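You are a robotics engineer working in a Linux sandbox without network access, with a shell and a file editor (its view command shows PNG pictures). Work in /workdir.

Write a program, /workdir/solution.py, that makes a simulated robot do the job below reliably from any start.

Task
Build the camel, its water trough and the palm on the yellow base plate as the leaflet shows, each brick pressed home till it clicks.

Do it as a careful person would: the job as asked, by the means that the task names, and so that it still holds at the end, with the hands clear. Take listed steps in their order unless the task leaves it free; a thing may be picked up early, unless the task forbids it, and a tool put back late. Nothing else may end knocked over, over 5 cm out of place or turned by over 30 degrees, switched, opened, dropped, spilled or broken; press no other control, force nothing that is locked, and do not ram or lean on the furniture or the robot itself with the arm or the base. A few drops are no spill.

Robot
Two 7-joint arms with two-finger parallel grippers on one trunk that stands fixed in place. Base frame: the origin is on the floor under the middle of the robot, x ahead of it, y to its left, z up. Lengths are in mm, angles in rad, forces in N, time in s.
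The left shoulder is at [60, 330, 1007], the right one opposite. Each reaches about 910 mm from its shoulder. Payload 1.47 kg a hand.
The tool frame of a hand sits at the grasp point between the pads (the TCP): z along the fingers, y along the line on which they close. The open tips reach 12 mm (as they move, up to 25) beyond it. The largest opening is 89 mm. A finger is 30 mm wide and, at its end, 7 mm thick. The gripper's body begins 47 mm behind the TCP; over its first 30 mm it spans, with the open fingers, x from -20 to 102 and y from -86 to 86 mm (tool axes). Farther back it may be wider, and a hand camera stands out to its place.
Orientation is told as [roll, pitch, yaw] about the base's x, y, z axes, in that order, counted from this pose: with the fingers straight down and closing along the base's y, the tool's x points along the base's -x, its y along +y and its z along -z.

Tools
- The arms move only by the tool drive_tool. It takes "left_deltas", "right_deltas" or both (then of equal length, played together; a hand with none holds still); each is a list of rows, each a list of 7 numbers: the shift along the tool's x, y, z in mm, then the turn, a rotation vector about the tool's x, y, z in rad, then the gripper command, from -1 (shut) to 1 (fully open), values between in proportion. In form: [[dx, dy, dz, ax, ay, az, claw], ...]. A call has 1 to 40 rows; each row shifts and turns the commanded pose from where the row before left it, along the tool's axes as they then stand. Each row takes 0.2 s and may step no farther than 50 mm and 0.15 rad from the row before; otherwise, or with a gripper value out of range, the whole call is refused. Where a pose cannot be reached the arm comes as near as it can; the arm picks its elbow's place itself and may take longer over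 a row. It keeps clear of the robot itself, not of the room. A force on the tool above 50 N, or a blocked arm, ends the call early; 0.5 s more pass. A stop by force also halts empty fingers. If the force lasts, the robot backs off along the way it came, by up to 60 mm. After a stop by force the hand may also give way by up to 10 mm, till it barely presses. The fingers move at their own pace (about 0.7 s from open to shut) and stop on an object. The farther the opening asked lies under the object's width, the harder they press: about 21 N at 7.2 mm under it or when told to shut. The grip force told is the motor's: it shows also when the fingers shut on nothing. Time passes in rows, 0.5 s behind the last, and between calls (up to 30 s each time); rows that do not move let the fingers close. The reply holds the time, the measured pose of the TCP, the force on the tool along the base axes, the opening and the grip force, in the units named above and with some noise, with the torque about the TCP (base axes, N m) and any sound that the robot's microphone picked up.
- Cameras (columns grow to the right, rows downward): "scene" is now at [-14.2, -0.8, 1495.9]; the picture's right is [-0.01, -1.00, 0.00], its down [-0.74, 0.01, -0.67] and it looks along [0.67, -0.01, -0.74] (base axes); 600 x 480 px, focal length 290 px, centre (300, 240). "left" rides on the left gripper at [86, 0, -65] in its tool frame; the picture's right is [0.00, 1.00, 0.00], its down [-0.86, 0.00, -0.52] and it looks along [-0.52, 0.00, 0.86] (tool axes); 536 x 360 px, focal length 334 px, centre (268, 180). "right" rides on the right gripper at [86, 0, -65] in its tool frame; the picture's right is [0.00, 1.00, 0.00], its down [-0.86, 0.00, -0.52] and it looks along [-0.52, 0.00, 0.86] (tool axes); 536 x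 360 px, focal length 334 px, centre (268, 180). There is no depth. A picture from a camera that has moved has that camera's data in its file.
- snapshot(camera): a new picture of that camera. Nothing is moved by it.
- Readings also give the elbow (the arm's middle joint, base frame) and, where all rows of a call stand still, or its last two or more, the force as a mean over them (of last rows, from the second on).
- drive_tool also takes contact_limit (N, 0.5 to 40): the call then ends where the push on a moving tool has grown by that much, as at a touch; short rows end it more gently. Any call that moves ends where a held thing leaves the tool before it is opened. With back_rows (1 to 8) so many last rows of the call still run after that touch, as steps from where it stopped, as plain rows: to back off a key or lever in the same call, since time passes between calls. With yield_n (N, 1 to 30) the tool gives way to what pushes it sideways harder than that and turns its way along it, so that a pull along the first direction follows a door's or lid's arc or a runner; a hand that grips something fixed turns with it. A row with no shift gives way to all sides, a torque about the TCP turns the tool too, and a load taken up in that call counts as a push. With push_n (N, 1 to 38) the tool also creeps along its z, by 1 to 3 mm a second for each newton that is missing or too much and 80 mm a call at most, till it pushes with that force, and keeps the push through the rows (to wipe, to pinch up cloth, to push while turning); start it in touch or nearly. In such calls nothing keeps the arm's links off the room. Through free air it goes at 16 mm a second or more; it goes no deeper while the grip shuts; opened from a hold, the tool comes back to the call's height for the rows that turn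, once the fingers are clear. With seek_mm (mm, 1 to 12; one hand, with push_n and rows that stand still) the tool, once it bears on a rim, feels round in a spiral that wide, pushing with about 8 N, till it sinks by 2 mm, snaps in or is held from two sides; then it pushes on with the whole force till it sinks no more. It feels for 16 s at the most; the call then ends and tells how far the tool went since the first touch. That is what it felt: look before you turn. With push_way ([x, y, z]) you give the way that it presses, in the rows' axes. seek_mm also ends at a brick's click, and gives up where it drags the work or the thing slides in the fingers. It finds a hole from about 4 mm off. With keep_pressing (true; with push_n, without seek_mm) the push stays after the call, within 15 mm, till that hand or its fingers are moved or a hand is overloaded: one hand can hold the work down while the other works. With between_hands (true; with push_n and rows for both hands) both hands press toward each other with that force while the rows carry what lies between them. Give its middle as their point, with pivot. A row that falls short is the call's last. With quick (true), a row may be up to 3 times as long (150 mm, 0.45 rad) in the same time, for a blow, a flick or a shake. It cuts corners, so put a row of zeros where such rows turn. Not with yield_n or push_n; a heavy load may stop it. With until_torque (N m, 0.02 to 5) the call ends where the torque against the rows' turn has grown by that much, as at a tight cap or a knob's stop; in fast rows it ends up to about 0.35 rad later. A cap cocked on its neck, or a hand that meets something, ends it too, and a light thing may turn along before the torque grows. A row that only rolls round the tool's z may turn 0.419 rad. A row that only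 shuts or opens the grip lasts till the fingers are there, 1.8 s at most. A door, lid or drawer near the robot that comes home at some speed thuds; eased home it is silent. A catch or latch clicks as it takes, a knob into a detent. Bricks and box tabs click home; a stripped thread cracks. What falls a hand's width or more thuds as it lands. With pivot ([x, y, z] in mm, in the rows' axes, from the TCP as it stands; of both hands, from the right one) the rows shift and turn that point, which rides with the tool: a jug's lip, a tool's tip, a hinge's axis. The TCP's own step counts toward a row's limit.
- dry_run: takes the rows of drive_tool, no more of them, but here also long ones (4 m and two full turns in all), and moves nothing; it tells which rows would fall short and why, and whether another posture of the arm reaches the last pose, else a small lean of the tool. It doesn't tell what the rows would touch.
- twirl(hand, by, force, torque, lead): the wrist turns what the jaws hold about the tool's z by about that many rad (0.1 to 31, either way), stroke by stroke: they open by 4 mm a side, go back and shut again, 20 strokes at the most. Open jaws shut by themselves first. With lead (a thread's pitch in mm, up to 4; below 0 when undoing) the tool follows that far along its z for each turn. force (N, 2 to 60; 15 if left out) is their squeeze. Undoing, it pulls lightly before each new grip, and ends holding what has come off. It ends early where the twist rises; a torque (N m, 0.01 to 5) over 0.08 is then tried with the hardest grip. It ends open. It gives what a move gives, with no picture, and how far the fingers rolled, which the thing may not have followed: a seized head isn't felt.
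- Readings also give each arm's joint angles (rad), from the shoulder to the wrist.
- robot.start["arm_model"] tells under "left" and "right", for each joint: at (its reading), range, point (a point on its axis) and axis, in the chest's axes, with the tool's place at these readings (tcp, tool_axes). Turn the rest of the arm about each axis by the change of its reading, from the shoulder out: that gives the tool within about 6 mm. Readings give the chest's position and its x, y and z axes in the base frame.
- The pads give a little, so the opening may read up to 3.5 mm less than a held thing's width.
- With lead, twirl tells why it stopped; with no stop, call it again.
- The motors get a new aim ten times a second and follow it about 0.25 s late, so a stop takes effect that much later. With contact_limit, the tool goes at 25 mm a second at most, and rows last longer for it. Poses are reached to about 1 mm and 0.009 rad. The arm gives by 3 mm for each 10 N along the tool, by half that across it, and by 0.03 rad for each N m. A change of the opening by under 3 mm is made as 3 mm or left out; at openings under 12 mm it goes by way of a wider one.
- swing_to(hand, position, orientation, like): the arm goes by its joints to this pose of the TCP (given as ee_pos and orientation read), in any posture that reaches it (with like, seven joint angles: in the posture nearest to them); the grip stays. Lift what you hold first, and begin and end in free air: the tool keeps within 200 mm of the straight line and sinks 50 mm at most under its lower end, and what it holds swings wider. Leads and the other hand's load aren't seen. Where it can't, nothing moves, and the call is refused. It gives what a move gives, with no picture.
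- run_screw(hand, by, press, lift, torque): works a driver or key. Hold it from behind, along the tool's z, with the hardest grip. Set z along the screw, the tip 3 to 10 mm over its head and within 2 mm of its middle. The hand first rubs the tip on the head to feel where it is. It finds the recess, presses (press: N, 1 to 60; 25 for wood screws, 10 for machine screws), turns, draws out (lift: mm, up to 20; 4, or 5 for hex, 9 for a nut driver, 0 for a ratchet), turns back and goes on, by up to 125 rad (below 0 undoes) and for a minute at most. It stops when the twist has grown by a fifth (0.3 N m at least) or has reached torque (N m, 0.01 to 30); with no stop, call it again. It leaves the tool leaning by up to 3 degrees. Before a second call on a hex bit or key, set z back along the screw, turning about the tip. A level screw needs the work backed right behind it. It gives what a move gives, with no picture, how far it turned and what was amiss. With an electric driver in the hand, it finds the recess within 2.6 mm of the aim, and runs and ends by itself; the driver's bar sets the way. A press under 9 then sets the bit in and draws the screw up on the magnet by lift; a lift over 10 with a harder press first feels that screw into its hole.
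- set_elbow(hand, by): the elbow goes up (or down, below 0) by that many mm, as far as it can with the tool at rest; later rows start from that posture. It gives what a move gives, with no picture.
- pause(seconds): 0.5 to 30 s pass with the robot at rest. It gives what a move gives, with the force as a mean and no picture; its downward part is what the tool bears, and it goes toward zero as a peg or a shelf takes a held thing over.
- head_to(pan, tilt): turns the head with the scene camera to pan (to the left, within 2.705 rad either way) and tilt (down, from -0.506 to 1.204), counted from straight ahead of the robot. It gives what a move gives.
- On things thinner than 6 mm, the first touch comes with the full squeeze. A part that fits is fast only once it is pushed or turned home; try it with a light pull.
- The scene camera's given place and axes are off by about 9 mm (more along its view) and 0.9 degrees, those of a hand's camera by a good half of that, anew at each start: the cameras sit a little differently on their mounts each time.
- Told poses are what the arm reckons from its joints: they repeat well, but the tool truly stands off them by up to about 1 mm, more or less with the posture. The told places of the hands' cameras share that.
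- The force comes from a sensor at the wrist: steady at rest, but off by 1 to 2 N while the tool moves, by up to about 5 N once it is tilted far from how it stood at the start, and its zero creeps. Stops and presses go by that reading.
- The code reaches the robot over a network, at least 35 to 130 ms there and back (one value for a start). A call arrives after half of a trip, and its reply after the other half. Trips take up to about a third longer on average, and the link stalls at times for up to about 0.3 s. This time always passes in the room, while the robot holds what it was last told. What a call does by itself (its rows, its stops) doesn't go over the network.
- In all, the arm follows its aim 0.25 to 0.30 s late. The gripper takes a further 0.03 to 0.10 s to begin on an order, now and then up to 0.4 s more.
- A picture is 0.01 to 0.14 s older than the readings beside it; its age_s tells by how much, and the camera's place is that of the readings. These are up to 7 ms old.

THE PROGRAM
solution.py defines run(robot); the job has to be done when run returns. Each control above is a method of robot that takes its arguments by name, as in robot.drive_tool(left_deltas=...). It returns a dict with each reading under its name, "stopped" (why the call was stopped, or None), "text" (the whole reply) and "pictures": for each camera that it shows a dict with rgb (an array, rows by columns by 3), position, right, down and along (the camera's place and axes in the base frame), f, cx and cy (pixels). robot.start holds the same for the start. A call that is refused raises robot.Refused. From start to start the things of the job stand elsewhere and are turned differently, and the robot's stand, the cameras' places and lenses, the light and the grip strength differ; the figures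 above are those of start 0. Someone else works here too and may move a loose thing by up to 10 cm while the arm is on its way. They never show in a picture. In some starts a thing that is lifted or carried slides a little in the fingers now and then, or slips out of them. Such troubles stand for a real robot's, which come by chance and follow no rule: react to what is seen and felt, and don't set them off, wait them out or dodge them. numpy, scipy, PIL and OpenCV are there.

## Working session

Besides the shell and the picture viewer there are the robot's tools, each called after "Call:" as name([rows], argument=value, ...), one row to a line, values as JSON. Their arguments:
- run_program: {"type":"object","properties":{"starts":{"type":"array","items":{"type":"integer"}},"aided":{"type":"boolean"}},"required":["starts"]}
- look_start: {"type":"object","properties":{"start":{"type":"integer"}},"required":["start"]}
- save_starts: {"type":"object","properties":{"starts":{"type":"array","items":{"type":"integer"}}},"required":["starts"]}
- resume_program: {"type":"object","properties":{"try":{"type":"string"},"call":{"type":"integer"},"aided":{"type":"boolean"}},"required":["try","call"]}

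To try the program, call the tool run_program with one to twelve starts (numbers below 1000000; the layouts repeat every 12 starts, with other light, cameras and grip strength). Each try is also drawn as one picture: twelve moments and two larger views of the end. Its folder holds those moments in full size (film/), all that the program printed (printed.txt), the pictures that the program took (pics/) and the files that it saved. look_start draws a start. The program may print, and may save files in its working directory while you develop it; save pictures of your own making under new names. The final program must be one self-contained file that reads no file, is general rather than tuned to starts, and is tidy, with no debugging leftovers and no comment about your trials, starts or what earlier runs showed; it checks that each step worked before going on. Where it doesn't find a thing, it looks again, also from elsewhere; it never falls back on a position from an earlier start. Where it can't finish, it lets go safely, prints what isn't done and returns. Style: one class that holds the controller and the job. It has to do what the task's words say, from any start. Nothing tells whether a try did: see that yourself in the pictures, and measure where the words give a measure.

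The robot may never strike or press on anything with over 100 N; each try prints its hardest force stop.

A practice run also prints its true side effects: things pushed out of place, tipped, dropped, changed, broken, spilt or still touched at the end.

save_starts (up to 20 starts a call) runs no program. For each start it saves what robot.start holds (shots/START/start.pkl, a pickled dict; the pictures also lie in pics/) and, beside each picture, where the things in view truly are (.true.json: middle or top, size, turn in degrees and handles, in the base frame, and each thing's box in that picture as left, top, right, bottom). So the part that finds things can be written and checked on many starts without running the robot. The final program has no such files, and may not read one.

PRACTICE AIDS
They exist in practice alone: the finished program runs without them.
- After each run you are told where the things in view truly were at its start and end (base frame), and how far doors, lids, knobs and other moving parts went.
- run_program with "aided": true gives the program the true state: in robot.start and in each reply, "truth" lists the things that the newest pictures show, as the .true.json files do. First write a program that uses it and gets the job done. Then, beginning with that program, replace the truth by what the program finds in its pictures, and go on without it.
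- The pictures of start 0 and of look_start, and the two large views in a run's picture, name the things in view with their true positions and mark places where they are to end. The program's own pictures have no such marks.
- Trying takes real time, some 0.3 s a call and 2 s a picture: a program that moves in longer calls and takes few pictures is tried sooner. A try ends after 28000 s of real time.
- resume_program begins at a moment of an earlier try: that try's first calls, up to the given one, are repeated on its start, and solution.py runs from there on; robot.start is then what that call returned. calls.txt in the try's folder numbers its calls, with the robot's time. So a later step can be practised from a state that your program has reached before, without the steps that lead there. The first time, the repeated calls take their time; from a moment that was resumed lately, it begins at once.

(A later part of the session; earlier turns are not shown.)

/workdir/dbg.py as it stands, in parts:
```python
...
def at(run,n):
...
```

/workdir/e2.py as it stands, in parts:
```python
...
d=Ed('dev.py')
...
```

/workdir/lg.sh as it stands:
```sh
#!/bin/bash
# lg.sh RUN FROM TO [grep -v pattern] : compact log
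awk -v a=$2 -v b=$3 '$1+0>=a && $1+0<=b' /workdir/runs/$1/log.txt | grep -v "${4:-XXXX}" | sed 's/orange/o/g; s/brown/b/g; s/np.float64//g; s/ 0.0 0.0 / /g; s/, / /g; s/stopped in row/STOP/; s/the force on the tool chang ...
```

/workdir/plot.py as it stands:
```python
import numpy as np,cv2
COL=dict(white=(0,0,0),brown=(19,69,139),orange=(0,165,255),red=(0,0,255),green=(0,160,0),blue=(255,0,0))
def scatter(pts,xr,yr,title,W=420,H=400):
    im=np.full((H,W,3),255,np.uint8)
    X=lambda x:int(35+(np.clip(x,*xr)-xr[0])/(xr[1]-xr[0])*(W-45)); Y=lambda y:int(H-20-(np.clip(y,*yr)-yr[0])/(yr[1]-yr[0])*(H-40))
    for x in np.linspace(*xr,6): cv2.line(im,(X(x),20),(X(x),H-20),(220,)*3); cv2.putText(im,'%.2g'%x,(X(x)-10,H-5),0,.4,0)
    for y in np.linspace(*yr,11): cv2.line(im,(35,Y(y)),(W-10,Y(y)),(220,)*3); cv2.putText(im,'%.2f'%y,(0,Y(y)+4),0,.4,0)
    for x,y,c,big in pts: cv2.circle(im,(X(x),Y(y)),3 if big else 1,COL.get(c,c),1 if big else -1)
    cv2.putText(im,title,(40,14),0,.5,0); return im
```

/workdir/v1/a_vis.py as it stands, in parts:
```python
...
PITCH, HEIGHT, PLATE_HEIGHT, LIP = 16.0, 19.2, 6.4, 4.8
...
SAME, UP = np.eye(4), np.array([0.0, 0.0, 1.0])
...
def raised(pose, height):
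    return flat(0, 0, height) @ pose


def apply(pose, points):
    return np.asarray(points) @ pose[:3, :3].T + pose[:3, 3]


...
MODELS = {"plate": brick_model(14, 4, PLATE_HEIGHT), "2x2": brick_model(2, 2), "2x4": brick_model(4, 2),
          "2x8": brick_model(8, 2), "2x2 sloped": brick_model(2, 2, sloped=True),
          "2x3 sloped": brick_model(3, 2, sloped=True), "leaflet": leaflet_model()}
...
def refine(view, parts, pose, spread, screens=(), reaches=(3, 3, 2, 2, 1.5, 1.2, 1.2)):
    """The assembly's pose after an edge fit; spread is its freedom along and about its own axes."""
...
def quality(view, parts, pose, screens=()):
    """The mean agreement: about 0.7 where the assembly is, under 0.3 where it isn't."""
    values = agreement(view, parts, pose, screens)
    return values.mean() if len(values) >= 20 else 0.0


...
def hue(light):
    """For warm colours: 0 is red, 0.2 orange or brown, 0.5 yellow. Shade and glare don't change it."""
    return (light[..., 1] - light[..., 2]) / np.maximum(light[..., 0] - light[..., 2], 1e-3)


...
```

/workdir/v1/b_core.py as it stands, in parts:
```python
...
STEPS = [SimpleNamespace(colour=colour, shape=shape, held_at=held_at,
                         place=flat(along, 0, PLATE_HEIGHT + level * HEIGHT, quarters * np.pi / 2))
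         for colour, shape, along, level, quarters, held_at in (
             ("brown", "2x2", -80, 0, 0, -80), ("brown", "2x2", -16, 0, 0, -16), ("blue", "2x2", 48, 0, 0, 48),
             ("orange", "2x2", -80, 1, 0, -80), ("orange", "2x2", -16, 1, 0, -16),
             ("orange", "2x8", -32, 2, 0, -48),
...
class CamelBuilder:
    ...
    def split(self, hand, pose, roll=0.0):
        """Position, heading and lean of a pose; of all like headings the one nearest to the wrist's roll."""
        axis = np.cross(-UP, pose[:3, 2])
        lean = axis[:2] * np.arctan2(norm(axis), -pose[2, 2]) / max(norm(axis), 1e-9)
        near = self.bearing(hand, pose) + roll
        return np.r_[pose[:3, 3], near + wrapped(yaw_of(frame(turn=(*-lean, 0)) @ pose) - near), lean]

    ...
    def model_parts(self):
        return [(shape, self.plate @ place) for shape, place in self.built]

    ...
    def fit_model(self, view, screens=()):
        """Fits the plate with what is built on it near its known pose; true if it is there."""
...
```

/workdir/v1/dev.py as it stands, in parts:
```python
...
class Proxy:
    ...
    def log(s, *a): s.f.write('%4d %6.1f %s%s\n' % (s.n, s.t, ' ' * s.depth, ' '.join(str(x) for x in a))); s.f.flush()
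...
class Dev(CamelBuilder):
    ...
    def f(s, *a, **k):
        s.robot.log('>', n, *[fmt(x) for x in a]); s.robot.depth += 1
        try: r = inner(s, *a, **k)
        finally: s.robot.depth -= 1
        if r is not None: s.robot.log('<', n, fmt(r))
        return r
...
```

View /workdir/tmp/m.png

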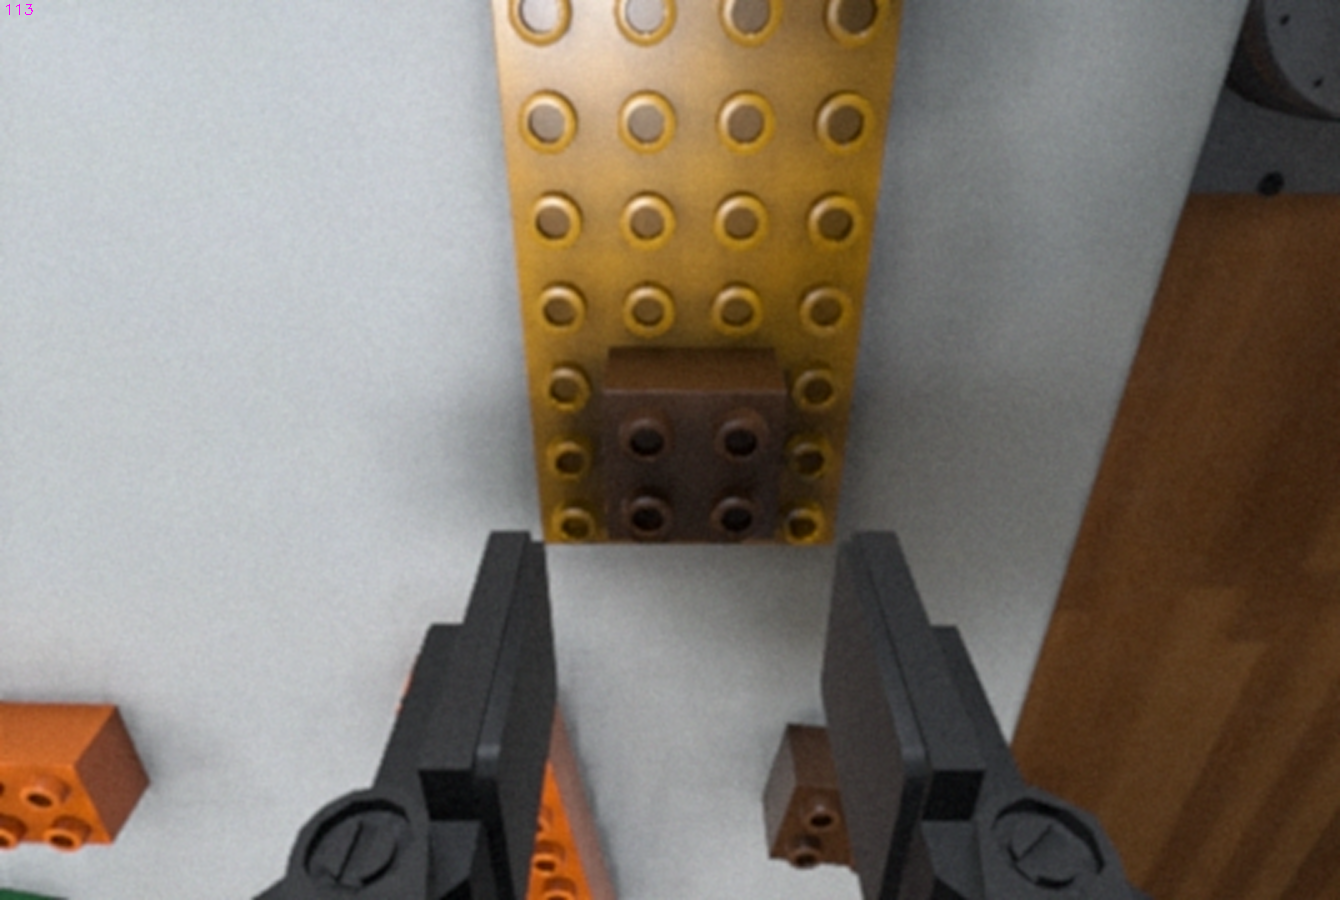

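```bash
cd /workdir && ./lg.sh 014_start0 436 472 "LOOK" 150 | cut -c1-150; echo; ./lg.sh 014_start0 290 335 "LOOK\|hold\|table" 130 | tail -32
```

```text
 438 615.5 < pick True
 438 615.5 > line_up right way(right <white 2x2 [637.49 -400.87 740.36 77.28]> grip[0.0 0.0 29.0 180.0 0.0 180.0] cost 0)
 441 620.9 hold True [ 0.11 -0.17 28.32] change [-0.0 -0.21 0.19 -0.08 0.29 0.06] q 0.68
 441 620.9 model True [593.58 14.38 740.73 -0.08 -0.05 -89.85] q 0.68
 441 620.9 < line_up True
 441 620.9 > press right [593.38 62.91 851.81 -180.0 0.23 -89.78]
 442 622.8 . r 1 REL[0.97 -0.81 -9.9 0.11 -0.17 0.2] F [-0.6 -0.5 0.5] M [0.05 -0.1 0.04] w 31.5 g 20.5 
 443 623.7 . r 1 REL[0.18 -0.92 -7.99 0.11 -0.17 0.2] F [-0.6 -0.4 0.8] M [0.05 -0.1 0.03] w 31.5 g 21.2 
 444 624.5 . r 1 REL[0.28 0.28 -6.89 0.11 -0.17 0.2] F [-0.4 -0.2 0.6] M [0.02 -0.07 0.04] w 31.5 g 20.7 
 445 625.4 . r 1 REL[0.19 0.18 -4.49 0.11 -0.05 0.2] F [-0.3 -0.5 0.5] M [0.06 -0.05 0.04] w 31.5 g 20.5 
 446 627.1 . r 1 REL[-0.01 -0.02 -4.19 0.11 -0.17 0.09] F [-0.6 -0.7 2.9] M [0.05 -0.06 0.08] w 31.5 g 21.1 
 447 627.9 . r 1 REL[0.19 -0.02 -3.49 0.28 -0.17 0.15] F [0.1 -0.8 6.1] M [0.01 -0.05 0.09] w 31.5 g 20.3 
 448 628.8 . r 1 REL[0.09 0.38 -2.99 0.28 -0.17 0.03] F [0.6 0.3 8.8] M [0.04 -0.1 0.05] w 31.5 g 20.8 click 
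 449 629.6 . r 1 REL[0.29 0.38 -2.99 0.4 -0.28 0.03] F [0.0 0.6 3.9] M [0.04 -0.04 0.05] w 31.5 g 21.0 
 449 629.6 < press True sunk 0.5 level 3.0
 449 629.6 > let_go right
 451 632.9 < let_go <white 2x2 [593.37 62.74 826.48 -0.32 -0.23 90.12]>
 451 632.9 > standing_proud right <white 2x2 [593.37 62.74 826.48 -0.32 -0.23 90.12]> [-48.0 0.0 83.2 180.0]
 453 634.0 model True [593.38 14.22 741.06 -0.07 -0.1 -89.9] q 0.48
 453 634.0 < standing_proud 2.54
 453 634.0 > press_from_above right way(right <white 2x2 [593.11 62.7 826.64 -0.03 -0.37 90.0]> grip[0.0 0.0 29.0 180.0 0.0 180.0] cost 0)
 454 636.2 . r 1 REL[0.46 -0.44 -33.72 0.35 -0.1 -0.08] F [-0.5 -0.4 0.7] M [0.04 -0.08 0.03] w 9.1 g 0.1 
 455 638.3 . r 6 REL[0.04 -0.56 -21.62 0.35 -0.1 -0.08] F [-0.5 -0.5 1.3] M [0.05 -0.06 0.04] w 9.1 g 0.1 STOP 6 (right hand): touch
 456 639.1 . r 1 REL[0.54 -0.36 -21.62 0.24 -0.5 -0.08] F [0.0 0.3 4.1] M [0.04 -0.11 0.04] w 9.1 g 0.4 
 457 640.1 . r 1 REL[0.84 -0.66 -21.42 0.35 -0.61 -0.08] F [0.7 0.3 8.0] M [0.06 -0.1 0.05] w 9.1 g 0.0 
 458 640.9 . r 1 REL[0.74 -0.66 -21.22 0.47 -0.38 -0.08] F [-0.5 -0.5 11.1] M [0.03 -0.07 0.05] w 9.1 g 0.0 
 459 641.8 . r 1 REL[0.43 -0.46 -18.62 0.29 0.02 0.21] F [1.3 0.7 10.2] M [0.09 -0.16 0.09] w 9.1 g 0.1 click 
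 460 642.6 . r 1 REL[0.93 -0.36 -18.72 0.07 -0.15 0.21] F [-0.3 -0.9 1.6] M [0.05 -0.06 0.03] w 9.1 g 0.2 
 461 643.7 . r 2 REL[1.08 -0.13 -45.02 0.18 -0.15 0.21] F [-0.5 -0.5 0.3] M [0.05 -0.07 0.03] w 9.1 g 0.2 
 461 643.7 < press_from_above True
 461 643.7 > standing_proud right <white 2x2 [593.11 62.7 826.64 -0.03 -0.37 90.0]> [-48.0 0.0 83.2 180.0]
 463 644.8 model True [592.93 13.7 740.71 -0.05 -0.08 -89.9] q 0.48
 463 644.8 < standing_proud -0.13
 463 644.8 == ADVANCE step 11 o 2x2 brick cpu 81
 463 644.8 > pick left <o 2x2 [680.29 467.0 740.36 66.89]> [-1.0 -0.0 29.0 180.0 0.0 180.0] [-1.0 -0.0 29.0 180.0 0.0 180.0]
 465 650.9 SWING right [-0.243 0.183 -0.093 1.744 0.016 1.218 1.234] .9 -360.0 1284.9] chest position: [0.0 -0.0 1007.0] chest axes: [[1.0 0.0 0.0] [0

 303 449.7 > standing_proud left <o 2x8 [593.3 47.9 788.47 0.29 0.02 90.12]> [-32.0 0.0 44.8 180.0]
 305 450.8 model True [593.05 15.95 740.68 -0.02 -0.01 -89.74] q 0.29
 305 450.8 < standing_proud 2.92
 305 450.8 > press_from_above left way(left <o 2x8 [592.91 48.22 788.17 0.57 -0.13 90.28]> grip[16.0 0.0 29.0 180.0 0.0 180.0] cos
 306 453.1 . l 1 REL[-0.13 0.56 -34.23 -0.21 -0.13 0.08] F [-0.1 0.0 -0.1] M [0.01 -0.01 -0.02] w 9.1 g 0.0 
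 307 455.1 . l 6 REL[-0.03 0.15 -22.13 -0.21 -0.13 0.08] F [-0.2 0.0 0.7] M [0.0 -0.02 -0.01] w 9.7 g 0.1 STOP 6 (left hand): touc
 308 455.9 . l 1 REL[-0.03 0.35 -22.13 0.13 -0.01 -0.04] F [-0.2 0.9 4.3] M [-0.02 0.05 -0.04] w 9.1 g 0.0 
 309 456.7 . l 1 REL[-0.03 0.45 -22.03 0.3 0.1 -0.04] F [-0.2 0.3 7.4] M [0.02 0.11 0.0] w 9.1 g 0.0 
 310 457.6 . l 1 REL[-0.13 0.65 -21.93 0.53 0.22 0.08] F [-0.5 -0.3 10.8] M [0.05 0.02 -0.01] w 9.7 g 0.5 
 311 458.4 . l 1 REL[-0.03 0.45 -21.83 0.3 -0.01 0.02] F [-0.3 0.4 14.5] M [0.02 0.06 -0.01] w 9.7 g 0.4 
 312 459.3 . l 1 REL[-0.03 0.65 -21.73 0.53 0.1 0.08] F [-0.8 0.0 18.3] M [0.05 0.06 0.0] w 9.7 g 0.7 
 313 460.1 . l 1 REL[-0.03 0.25 -21.53 0.3 0.1 -0.04] F [-1.0 1.1 22.2] M [-0.01 0.01 -0.03] w 9.7 g 0.5 
 314 460.9 . l 1 REL[-0.24 0.65 -19.03 0.42 0.16 0.08] F [1.7 -1.0 20.2] M [0.03 0.01 0.0] w 10.1 g 1.0 click 
 315 461.8 . l 1 REL[-0.24 0.55 -19.13 0.3 -0.01 0.08] F [-0.1 0.2 0.1] M [-0.01 -0.02 -0.01] w 9.7 g 0.0 
 316 462.9 . l 2 REL[-0.03 0.26 -45.23 0.3 0.1 -0.04] F [0.0 0.2 -0.2] M [-0.01 0.0 -0.02] w 9.1 g 0.0 
 316 462.9 < press_from_above True
 316 462.9 > standing_proud left <o 2x8 [592.91 48.22 788.17 0.57 -0.13 90.28]> [-32.0 0.0 44.8 180.0]
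 318 464.0 model True [592.86 16.09 740.75 -0.02 -0.01 -89.65] q 0.31
 318 464.0 < standing_proud -0.04
 318 464.0 == ADVANCE step 7 o 2x2 sloped brick cpu 63
 318 464.0 > pick left <o 2x2 sloped [556.27 292.85 740.36 94.45]> [-2.0 -0.0 29.0 180.0 0.0 180.0] [-2.0 -0.0 29.0 180.0 0.0 180.
 326 476.9 < pick True
 326 476.9 > line_up left way(left <o 2x2 sloped [556.77 293.42 740.36 94.73]> grip[-2.0 -0.0 29.0 180.0 0.0 180.0] cost 0)
 329 480.4 model True [593.22 16.23 740.57 -0.03 -0.03 -89.68] q 0.74
 329 480.4 < line_up True
 329 480.4 > press left [592.9 94.14 833.9 179.97 -0.23 -89.68]
 330 482.3 . l 1 REL[0.49 0.31 -12.0 0.43 0.17 -0.32] F [-0.2 0.2 -0.2] M [-0.03 -0.02 -0.02] w 31.5 g 20.6 
 331 483.1 . l 1 REL[0.07 0.41 -8.6 0.32 0.06 -0.27] F [0.0 0.0 0.2] M [0.02 0.01 -0.02] w 31.5 g 21.2 
 332 484.0 . l 1 REL[0.07 0.41 -7.5 0.32 0.06 -0.27] F [-0.2 0.3 0.0] M [-0.04 -0.01 -0.01] w 31.5 g 20.8 
 333 484.8 . l 1 REL[0.27 -0.59 -6.4 0.32 0.06 -0.27] F [-0.2 0.2 -0.1] M [-0.02 -0.03 -0.02] w 31.5 g 21.2 
 334 485.8 . l 1 REL[-0.04 0.51 -5.4 0.32 0.06 -0.27] F [-0.3 -0.1 0.3] M [0.03 -0.04 -0.01] w 31.5 g 20.7 
 335 486.7 . l 1 REL[0.25 0.21 -3.8 0.32 0.06 -0.27] F [-0.4 0.3 1.0] M [0.0 0.01 -0.02] w 31.5 g 21.1 
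```

```bash
cd /workdir && ./lg.sh 014_start0 336 430 "LOOK\|hold\|table\|model\|line_up\|let_go\|> standing\|pick\|shift\|put_down" 110 | awk '!/REL/ || /click/ || ($0 ~ /F \[[^]]* ([4-9]|[1-3][0-9])\.[0-9]\]/)' | cut -c1-110; grep -c click runs/014_start*/log.txt; for s in 0 1 2 3 4 7 8; do grep "< press True" runs/014_start$s/log.txt | awk '{printf "%s ", $NF}'; echo; done
```

```text
 337 488.4 . l 1 REL[-0.25 -0.2 -2.8 0.15 0.06 -0.21] F [-0.5 0.6 6.0] M [0.05 -0.02 -0.04] w 31.5 g 20.8 
 338 489.2 . l 1 REL[-0.65 0.1 -2.71 0.32 0.17 -0.15] F [-0.5 0.2 8.5] M [0.02 -0.04 -0.05] w 31.5 g 20.9 
 339 490.1 . l 1 REL[-0.26 0.1 -0.7 0.43 -0.12 -0.21] F [0.8 -0.1 9.7] M [0.04 -0.03 -0.06] w 31.5 g 20.8 
 340 490.9 . l 1 REL[-0.56 0.2 0.5 0.2 -0.06 -0.04] F [-0.7 0.9 12.1] M [0.07 -0.1 -0.04] w 31.5 g 20.4 click 
 341 491.8 < press True sunk 3.3 level -0.5
 345 495.5 < standing_proud 0.28
 345 495.5 == ADVANCE step 8 red 2x2 brick cpu 67
 359 513.9 > press left [593.09 63.59 832.97 179.75 0.05 -89.74]
 367 522.0 . l 1 REL[0.09 -0.09 -3.33 0.13 0.28 0.13] F [-0.4 0.0 6.0] M [0.0 0.01 -0.05] w 31.5 g 20.5 
 368 522.8 . l 1 REL[0.19 0.01 -2.93 0.36 -0.07 0.13] F [-0.2 0.5 9.3] M [0.04 -0.03 -0.05] w 31.5 g 21.0 
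 369 523.6 . l 1 REL[0.19 0.1 -0.63 0.42 0.05 0.25] F [1.3 -1.0 8.7] M [0.01 -0.04 -0.04] w 31.5 g 20.2 click 
 370 524.5 < press True sunk 2.7 level 0.6
 371 525.8 . l 2 [593.7 63.9 833.8] F [-0.2 0.1 0.4] M [-0.01 -0.02 -0.03] w 39.5 g 0.0 pop 
 374 528.3 < standing_proud -0.09
 374 528.3 == ADVANCE step 9 o 2x2 sloped brick cpu 70
 388 553.5 . r 8 [738.7 -190.0 768.8] F [-0.3 -0.3 0.5] M [0.01 -0.04 0.04] w 31.5 g 21.4 STOP 8 (right hand):
 390 556.0 == ADVANCE step 9 o 2x2 sloped brick cpu 73
 404 574.4 > press right [593.79 30.17 832.69 -179.87 1.84 -89.75]
 412 582.0 . r 1 REL[-0.05 -0.31 -3.61 0.22 -0.28 0.13] F [-0.4 0.0 5.6] M [-0.02 -0.02 0.05] w 31.5 g 20.6 
 413 582.8 . r 1 REL[-0.04 -0.21 -3.31 0.28 -0.34 0.18] F [0.1 -0.3 7.5] M [0.01 -0.06 0.06] w 31.5 g 21.1 
 414 583.7 . r 1 REL[-0.17 -0.01 -1.1 0.27 -0.28 0.07] F [-0.1 0.5 9.3] M [0.06 -0.06 0.05] w 31.5 g 20.7 
 415 584.5 . r 1 REL[-0.16 0.09 -0.7 0.39 -0.28 0.07] F [0.2 -0.1 12.2] M [0.04 -0.03 0.06] w 31.5 g 20.4 
 416 585.4 . r 1 REL[-0.05 -0.01 -0.6 0.1 0.35 0.07] F [1.1 1.3 15.3] M [-0.05 0.01 0.03] w 31.5 g 21.0 
 417 586.2 . r 1 REL[0.05 -0.11 -0.51 -0.01 0.06 0.07] F [-1.1 0.2 19.0] M [-0.21 -0.02 0.01] w 31.5 g 20.7 
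 418 587.9 < press False sunk 3.1 level 0.5
 422 592.4 < standing_proud -0.28
 422 592.4 > press_from_above right way(right <o 2x2 sloped [594.7 31.66 804.51 -0.17 -0.31 -89.95]> grip[1.0 
 426 598.1 . r 1 REL[0.67 -0.02 -18.73 0.19 -0.33 0.08] F [-0.6 -0.1 6.5] M [0.08 0.0 0.04] w 9.1 g 0.0 click 
 428 600.9 < press_from_above True
 430 602.0 < standing_proud -0.31
 430 602.0 == ADVANCE step 10 white 2x2 brick cpu 77
runs/014_start0/log.txt:21
runs/014_start1/log.txt:20
runs/014_start2/log.txt:9
runs/014_start3/log.txt:20
runs/014_start4/log.txt:20
runs/014_start6/log.txt:1
runs/014_start7/log.txt:20
runs/014_start8/log.txt:20
0.2 -0.1 0.0 0.6 0.2 -0.5 0.6 3.0 0.1 -0.2 0.3 0.7 0.0 0.3 0.2 -0.0 0.2 0.6 
0.1 0.2 0.5 0.3 0.1 0.6 0.4 0.5 0.3 0.0 0.3 -0.2 0.7 0.0 0.4 0.1 0.2 0.7 
0.0 -0.5 0.3 0.1 0.0 0.4 -0.2 
0.0 0.1 0.6 -0.2 -0.2 -0.2 0.2 -0.1 0.1 -0.0 0.2 0.2 0.2 0.3 -0.0 -0.0 -0.1 
-0.1 -0.2 -0.1 0.0 0.1 0.4 -0.0 0.4 0.1 -0.2 0.4 0.3 0.0 0.3 0.5 -0.4 0.2 0.1 
0.1 -0.0 0.5 0.3 0.2 0.7 0.1 0.3 0.1 -0.4 0.1 0.4 0.3 0.2 0.3 0.8 0.1 
0.3 0.1 0.1 0.5 -0.1 0.2 0.0 0.5 0.2 0.0 0.2 0.2 0.1 0.5 0.0 -0.3 0.2 0.3 0.7 
```

```bash
cd /workdir && grep -h " g [0-9.]* [a-z]" runs/01[2-4]*/log.txt | sed 's/.* g [0-9.]* //' | cut -c1-70 | sed 's/[0-9]\+/N/g' | sort | uniq -c | sort -rn | head -20; grep " pop\|thud" runs/01[2-4]*/log.txt | cut -c1-170; ./lg.sh 014_start0 368 374 XXX 140; grep -n "^37[01]" runs/014_start0/calls.txt | cut -c1-300
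```

```text
    194 click  
      1 thud  
      1 pop  
      1 click, pop  
runs/013_start1/log.txt: 178  284.8   . r 35 [523.0, 11.0, 1020.1] F [-0.3, 0.2, 0.4] M [-0.04, -0.04, 0.01] w 31.6 g 27.7 thud  
runs/013_start1/log.txt: 293  452.9  . r 1 REL[-0.08 -0.58 -0.1 -0.25 0.18 0.3] F [1.6, 1.5, 14.0] M [-0.17, 0.06, 0.04] w 31.6 g 28.0 click, pop  
runs/014_start0/log.txt: 371  525.8  . l 2 [593.7, 63.9, 833.8] F [-0.2, 0.1, 0.4] M [-0.01, -0.02, -0.03] w 39.5 g 0.0 pop  
 368 522.8 . l 1 REL[0.19 0.01 -2.93 0.36 -0.07 0.13] F [-0.2 0.5 9.3] M [0.04 -0.03 -0.05] w 31.5 g 21.0 
 369 523.6 . l 1 REL[0.19 0.1 -0.63 0.42 0.05 0.25] F [1.3 -1.0 8.7] M [0.01 -0.04 -0.04] w 31.5 g 20.2 click 
 370 524.5 . l 1 REL[-0.11 -0.7 -0.54 -0.15 -0.07 0.25] F [-0.4 0.1 0.5] M [0.04 -0.03 -0.01] w 31.5 g 20.9 
 370 524.5 < press True sunk 2.7 level 0.6
 370 524.5 > let_go left
 371 525.8 . l 2 [593.7 63.9 833.8] F [-0.2 0.1 0.4] M [-0.01 -0.02 -0.03] w 39.5 g 0.0 pop 
 372 527.2 < let_go <red 2x2 [593.19 65.19 804.69 0.04 0.2 0.24]>
 372 527.2 > standing_proud left <red 2x2 [593.19 65.19 804.69 0.04 0.2 0.24]> [-48.0 0.0 64.0 90.0]
 374 528.3 LOOK left [594.5 64.0 879.4 179.6 0.11 -89.99] J [ 0.34 0.52 0.15 1.6 -0.09 1.04 -1.05] [ 237. 260. 1236.]
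 374 528.3 model True [593.51 16.73 740.72 -0.04 -0.03 -89.37] q 0.61
 374 528.3 < standing_proud -0.09
 374 528.3 == ADVANCE step 9 o 2x2 sloped brick cpu 70
 374 528.3 > shift <o 2x2 sloped [801.3 -176.45 740.36 -69.35]>
 374 528.3 > pick right <o 2x2 sloped [801.3 -176.45 740.36 -69.35]> [-0.0 1.05 29.73 180.0 -20.0 90.0] [-11.16 -0.0 27.58 160.0 0.0 90.0]
370:370 524.5 s drive_tool
371:371 525.8 s drive_tool
```

```bash
cd /workdir && ./lg.sh 013_start1 283 322 "LOOK\|hold\|table" 130 | head -40; grep -n "ADVANCE" runs/013_start1/log.txt | sed -n 1,20p | cut -c1-80 | tail -8
```

```text
 283 444.8 . r 1 REL[-0.19 0.5 -11.4 0.15 0.07 0.3] F [0.1 0.2 0.3] M [-0.05 0.02 0.03] w 31.6 g 27.8 
 284 445.6 . r 1 REL[-0.49 0.21 -8.0 0.26 0.07 0.3] F [-0.3 0.4 0.0] M [-0.08 -0.03 0.02] w 31.6 g 28.3 
 285 446.4 . r 1 REL[0.62 0.3 -6.7 0.15 0.07 0.3] F [-0.3 0.4 0.0] M [-0.08 -0.03 0.03] w 31.6 g 28.0 
 286 447.2 . r 1 REL[0.52 0.1 -6.0 0.15 0.07 0.3] F [-0.3 0.3 0.0] M [-0.06 -0.04 0.03] w 31.6 g 28.1 
 287 448.1 . r 1 REL[-0.28 0.11 -3.7 0.21 0.07 0.19] F [-0.1 0.4 -0.3] M [-0.07 -0.01 0.03] w 31.6 g 27.7 
 288 448.9 . r 1 REL[0.42 0.41 -3.6 0.09 0.07 0.3] F [-0.3 0.0 1.5] M [-0.07 -0.04 0.01] w 31.6 g 28.1 
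 289 449.7 . r 1 REL[-0.18 -0.29 -3.4 0.03 0.18 0.3] F [0.5 1.0 4.4] M [-0.04 -0.09 0.02] w 31.6 g 27.4 
 290 450.5 . r 1 REL[-0.18 -0.29 -3.2 -0.08 0.3 0.3] F [-0.9 -0.3 8.2] M [-0.1 -0.02 0.03] w 31.6 g 28.0 
 291 451.3 . r 1 REL[-0.19 -0.49 -2.9 -0.25 0.24 0.3] F [0.9 0.7 10.7] M [-0.05 -0.05 0.03] w 31.6 g 28.2 
 292 452.1 . r 1 REL[0.02 -0.48 -0.1 -0.25 0.18 0.3] F [0.2 0.5 11.7] M [-0.12 -0.04 0.03] w 31.6 g 28.2 
 293 452.9 . r 1 REL[-0.08 -0.58 -0.1 -0.25 0.18 0.3] F [1.6 1.5 14.0] M [-0.17 0.06 0.04] w 31.6 g 28.0 click pop 
 294 453.8 . r 1 REL[-0.18 -0.68 -0.1 0.21 -0.16 0.3] F [-0.4 0.2 0.9] M [-0.04 -0.08 0.02] w 31.6 g 28.0 click 
 296 454.8 model True [597.47 13.72 740.48 0.02 0.01 89.35] q 0.87
 296 454.8 PROBE right tool-frame bias [-0.12 0.1 -0.15 0.21 -0.22 0.07] seat-frame [-0.02 -0.25 0.15 -0.22 0.21 -0.07]
 296 454.8 < press (True 3.30)
 296 454.8 > let_go right
 298 457.7 < let_go <blue 2x2 [598.0 61.46 747.03 -0.23 0.23 -0.72]>
 298 457.7 > standing_proud right <blue 2x2 [48.0 0.0 6.4 0.0]>
 300 458.8 model True [597.31 13.81 740.5 0.01 -0.03 89.31] q 0.74
 300 458.8 < standing_proud -0.18
 300 458.8 == ADVANCE step 4 o 2x2 brick cpu 76
 300 458.8 > pick right <o 2x2 [643.54 -278.21 740.26 84.22]> [0.0 0.0 29.0 180.0 0.0 0.0] [0.0 -0.0 29.0 -180.0 0.0 0.0]
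 308 471.1 < pick True
 308 471.1 > line_up right way(right <o 2x2 [643.88 -278.32 740.26 83.94]> grip[0.0 0.0 29.0 180.0 0.0 0.0] cost 0)
 311 474.8 model True [597.35 13.58 740.62 0.03 -0.04 89.31] q 0.82
 314 477.4 model True [597.34 13.54 740.5 0.03 -0.05 89.32] q 0.82
 317 480.0 model True [597.41 13.58 740.9 0.01 -0.03 89.33] q 0.83
 317 480.0 < line_up True
 317 480.0 > press right [595.79 -66.5 795.54 -179.99 0.22 89.36]
 318 482.5 . r 1 REL[0.65 -0.2 -10.96 -0.01 0.22 0.06] F [-0.4 0.7 0.0] M [-0.11 -0.06 0.03] w 31.6 g 28.1 
 319 483.4 . r 1 REL[0.76 -0.2 -8.66 -0.01 -0.29 0.06] F [-0.2 0.5 -0.3] M [-0.09 -0.03 0.04] w 31.6 g 27.7 
 320 484.2 . r 1 REL[0.76 -0.4 -7.36 -0.01 -0.29 0.06] F [-0.4 0.6 -0.1] M [-0.11 -0.07 0.04] w 31.6 g 27.6 
 321 485.1 . r 1 REL[-0.43 -0.39 -6.25 -0.01 -0.29 0.06] F [-0.4 0.6 -0.2] M [-0.11 -0.07 0.04] w 31.6 g 27.9 
 322 486.0 . r 1 REL[0.77 -0.3 -5.16 -0.01 -0.29 0.06] F [-0.2 0.6 0.0] M [-0.11 -0.03 0.04] w 31.6 g 27.8 
448: 432  641.9 == ADVANCE step 6 orange 2x8 brick cpu 110
467: 456  674.9 == ADVANCE step 6 orange 2x8 brick cpu 121
485: 480  707.2 == ADVANCE step 6 orange 2x8 brick cpu 131
503: 504  739.8 == ADVANCE step 6 orange 2x8 brick cpu 141
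521: 528  771.2 == ADVANCE step 6 orange 2x8 brick cpu 150
539: 552  801.4 == ADVANCE step 6 orange 2x8 brick cpu 158
557: 576  832.8 == ADVANCE step 6 orange 2x8 brick cpu 167
575: 600  864.1 == ADVANCE step 6 orange 2x8 brick cpu 176
```

```bash
cd /workdir && python - <<'E'
from t17 import *
from plot import *
def rep(light):
    purity = np.ptp(light, axis=1) / (light.max(1) + 0.02)
    r=np.median(light[purity >= np.percentile(purity, 60)],0)
    return np.ptp(r)/(r.max()+0.02),hue(r),np.ptp(r),r.argmax()
F=[(rep(d[6]),lab,d[5]<200) for lab,d in L]
ims=[scatter([(f[0],f[k],l,b) for f,l,b in F if l not in('green','blue')],(0,1),r,t,520) for k,r,t in((1,(-.3,1.2),'hue vs purity'),(2,(0,1),'chroma'))]
cv2.imwrite('tmp/m.png',np.hstack(ims))
for w in (0.5,0.7,1,1.5):
    print(w,np.sort([f[0]+w*f[2] for f,l,b in F if l=='brown'])[-4:],np.sort([f[0]+w*f[2] for f,l,b in F if l=='orange'])[:4])
E
```

```text
0.5 [0.85 0.85 0.85 0.88] [0.76 0.78 0.83 0.83]
0.7 [0.88 0.88 0.9  0.94] [0.86 0.87 0.92 0.93]
1 [0.92 0.92 0.97 1.04] [1.   1.02 1.07 1.1 ]
1.5 [1.02 1.02 1.08 1.2 ] [1.24 1.26 1.27 1.28]
```

View /workdir/tmp/m.png

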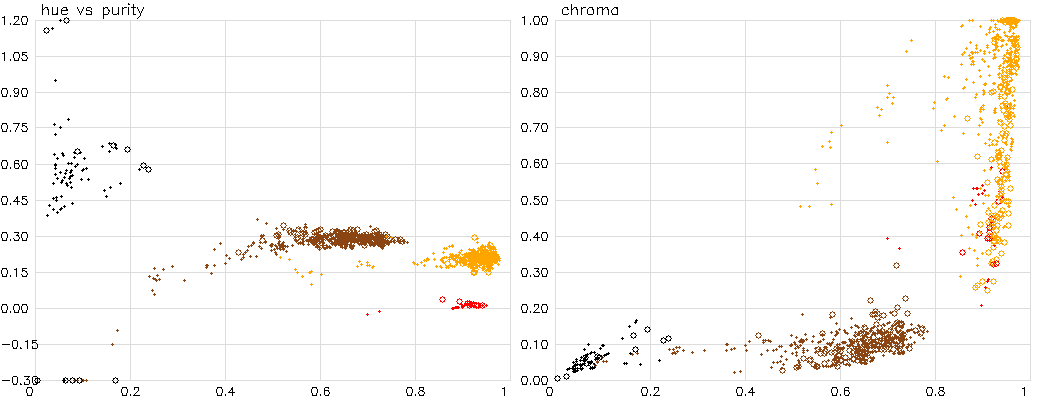

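```bash
cd /workdir && cat > t18.py <<'E'
from dbg import *
import re
out=[]
for run in sys.argv[1:]:
    L=open(f'runs/{run}/log.txt').read().split('\n')
    for i,l in enumerate(L):
        if '> standing_proud' in l and 'LOOK' in L[i+1]:
            n=int(L[i+1].split()[0]); old=next((x.split()[-1] for x in L[i+1:i+5] if '< standing_proud' in x),None)
            c,v=at(run,n); step=STEPS[len(c.built)-1]
            if not c.fit_model(v,[(step.shape,c.plate@step.place)]): print(run,n,'nomodel'); continue
            clicked=any(('< press True' in x or 'from_above True' in x) for x in L[max(i-5,0):i])
            parts,seat,screens=[(step.shape,SAME)],c.plate@step.place,c.model_parts()
            A=refine(v,parts,seat,(0.05,0.05,1.5,0.01,0.01,0.002),screens); B=refine(v,parts,raised(seat,4),(0.7,0.7,1,0.02,0.02,0.02),screens)
            h=lambda p:apply(inv(seat)@p,MODELS[step.shape].studs)[:,2].max()-HEIGHT
            out.append((run,n,len(c.built),clicked,float(old),h(A),quality(v,parts,A,screens),h(B),quality(v,parts,B,screens)))
for o in out:
    if not o[3] or abs(o[5])>0.55 or o[8]>o[6]+0.01 or o[6]<0.55 or o[4]>0.9: print(*o[:4],'old %.2f A %.2f q %.2f B %.2f q %.2f'%o[4:])
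a=np.array([o[5] for o in out if o[3]]); print(len(a),a.mean().round(2),a.std().round(2))
E
(python t18.py 014_start0 014_start1 014_start2 014_start3 > tmp/o1 & python t18.py 014_start4 014_start6 014_start7 014_start8 > tmp/o2; wait); cat tmp/o1 tmp/o2
```

```text
014_start0 261 6 False old 4.08 A -1.72 q 0.27 B 4.11 q 0.80
014_start0 277 6 False old 3.95 A 4.73 q 0.78 B 4.12 q 0.79
014_start0 279 6 False old 3.93 A 4.67 q 0.78 B 4.19 q 0.80
014_start0 305 6 False old 2.92 A 3.15 q 0.79 B 3.08 q 0.79
014_start0 345 7 True old 0.28 A 0.70 q 0.80 B 1.45 q 0.78
014_start0 422 9 False old -0.28 A 0.12 q 0.67 B 0.57 q 0.67
014_start0 430 9 True old -0.31 A 0.75 q 0.69 B 2.28 q 0.66
014_start0 453 10 True old 2.54 A 2.61 q 0.76 B 2.75 q 0.76
014_start1 283 6 False old 2.74 A 2.94 q 0.74 B 2.80 q 0.74
014_start1 322 7 True old 0.18 A 0.90 q 0.78 B 1.38 q 0.78
014_start1 386 9 False old 1.94 A 2.57 q 0.78 B 2.70 q 0.78
014_start2 285 6 False old 2.45 A 3.00 q 0.79 B 2.56 q 0.79
014_start2 297 6 True old -0.40 A 0.60 q 0.76 B -0.19 q 0.78
014_start2 323 7 True old 0.10 A 0.83 q 0.78 B 1.05 q 0.80
014_start2 386 9 False old 0.29 A 0.18 q 0.70 B 1.09 q 0.69
014_start2 394 9 True old 0.31 A 0.91 q 0.77 B 2.41 q 0.74
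014_start3 264 6 False old 2.69 A 3.35 q 0.78 B 2.85 q 0.78
014_start3 304 7 True old 0.11 A 0.41 q 0.81 B 1.12 q 0.83
014_start3 382 9 False old 0.26 A 0.43 q 0.72 B 3.83 q 0.22
014_start3 389 9 True old 0.16 A 0.64 q 0.71 B 4.26 q 0.32
014_start3 525 13 False old 0.45 A 0.30 q 0.76 B 2.63 q 0.34
70 0.2 0.4
014_start4 266 6 False old 2.31 A 3.13 q 0.79 B 2.64 q 0.80
014_start4 305 7 True old 0.19 A 1.09 q 0.82 B 1.39 q 0.82
014_start4 386 9 False old -0.33 A -0.01 q 0.62 B 0.65 q 0.62
014_start4 394 9 True old -0.26 A 0.74 q 0.67 B 1.61 q 0.65
014_start6 113 1 True old 2.14 A 0.17 q 0.60 B 2.63 q 0.61
014_start6 132 1 False old 2.01 A 1.39 q 0.56 B 2.32 q 0.55
014_start6 150 1 False old 2.04 A -0.10 q 0.55 B 2.40 q 0.52
014_start7 263 6 False old 2.38 A 3.02 q 0.79 B 2.53 q 0.79
014_start7 275 6 True old -0.17 A 0.55 q 0.76 B 0.02 q 0.78
014_start7 304 7 True old 0.21 A 0.58 q 0.80 B 1.38 q 0.79
014_start7 382 9 False old -0.08 A 0.26 q 0.66 B 4.07 q 0.10
014_start7 390 9 True old 0.31 A 1.25 q 0.69 B 2.25 q 0.66
014_start7 417 10 True old -0.74 A -0.58 q 0.80 B 0.42 q 0.77
014_start7 509 13 False old 0.24 A 0.08 q 0.68 B 3.43 q 0.35
014_start7 519 13 True old 1.51 A 0.90 q 0.60 B 2.38 q 0.58
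014_start7 536 13 False old 1.04 A 0.34 q 0.62 B 2.42 q 0.59
014_start7 581 14 True old 0.07 A -0.18 q 0.67 B 1.28 q 0.68
014_start7 672 17 True old 0.20 A 0.65 q 0.73 B 1.23 q 0.67
014_start8 265 6 False old 2.39 A 3.01 q 0.79 B 2.49 q 0.80
014_start8 303 7 True old 0.46 A 0.66 q 0.80 B 1.77 q 0.80
61 0.16 0.34
```

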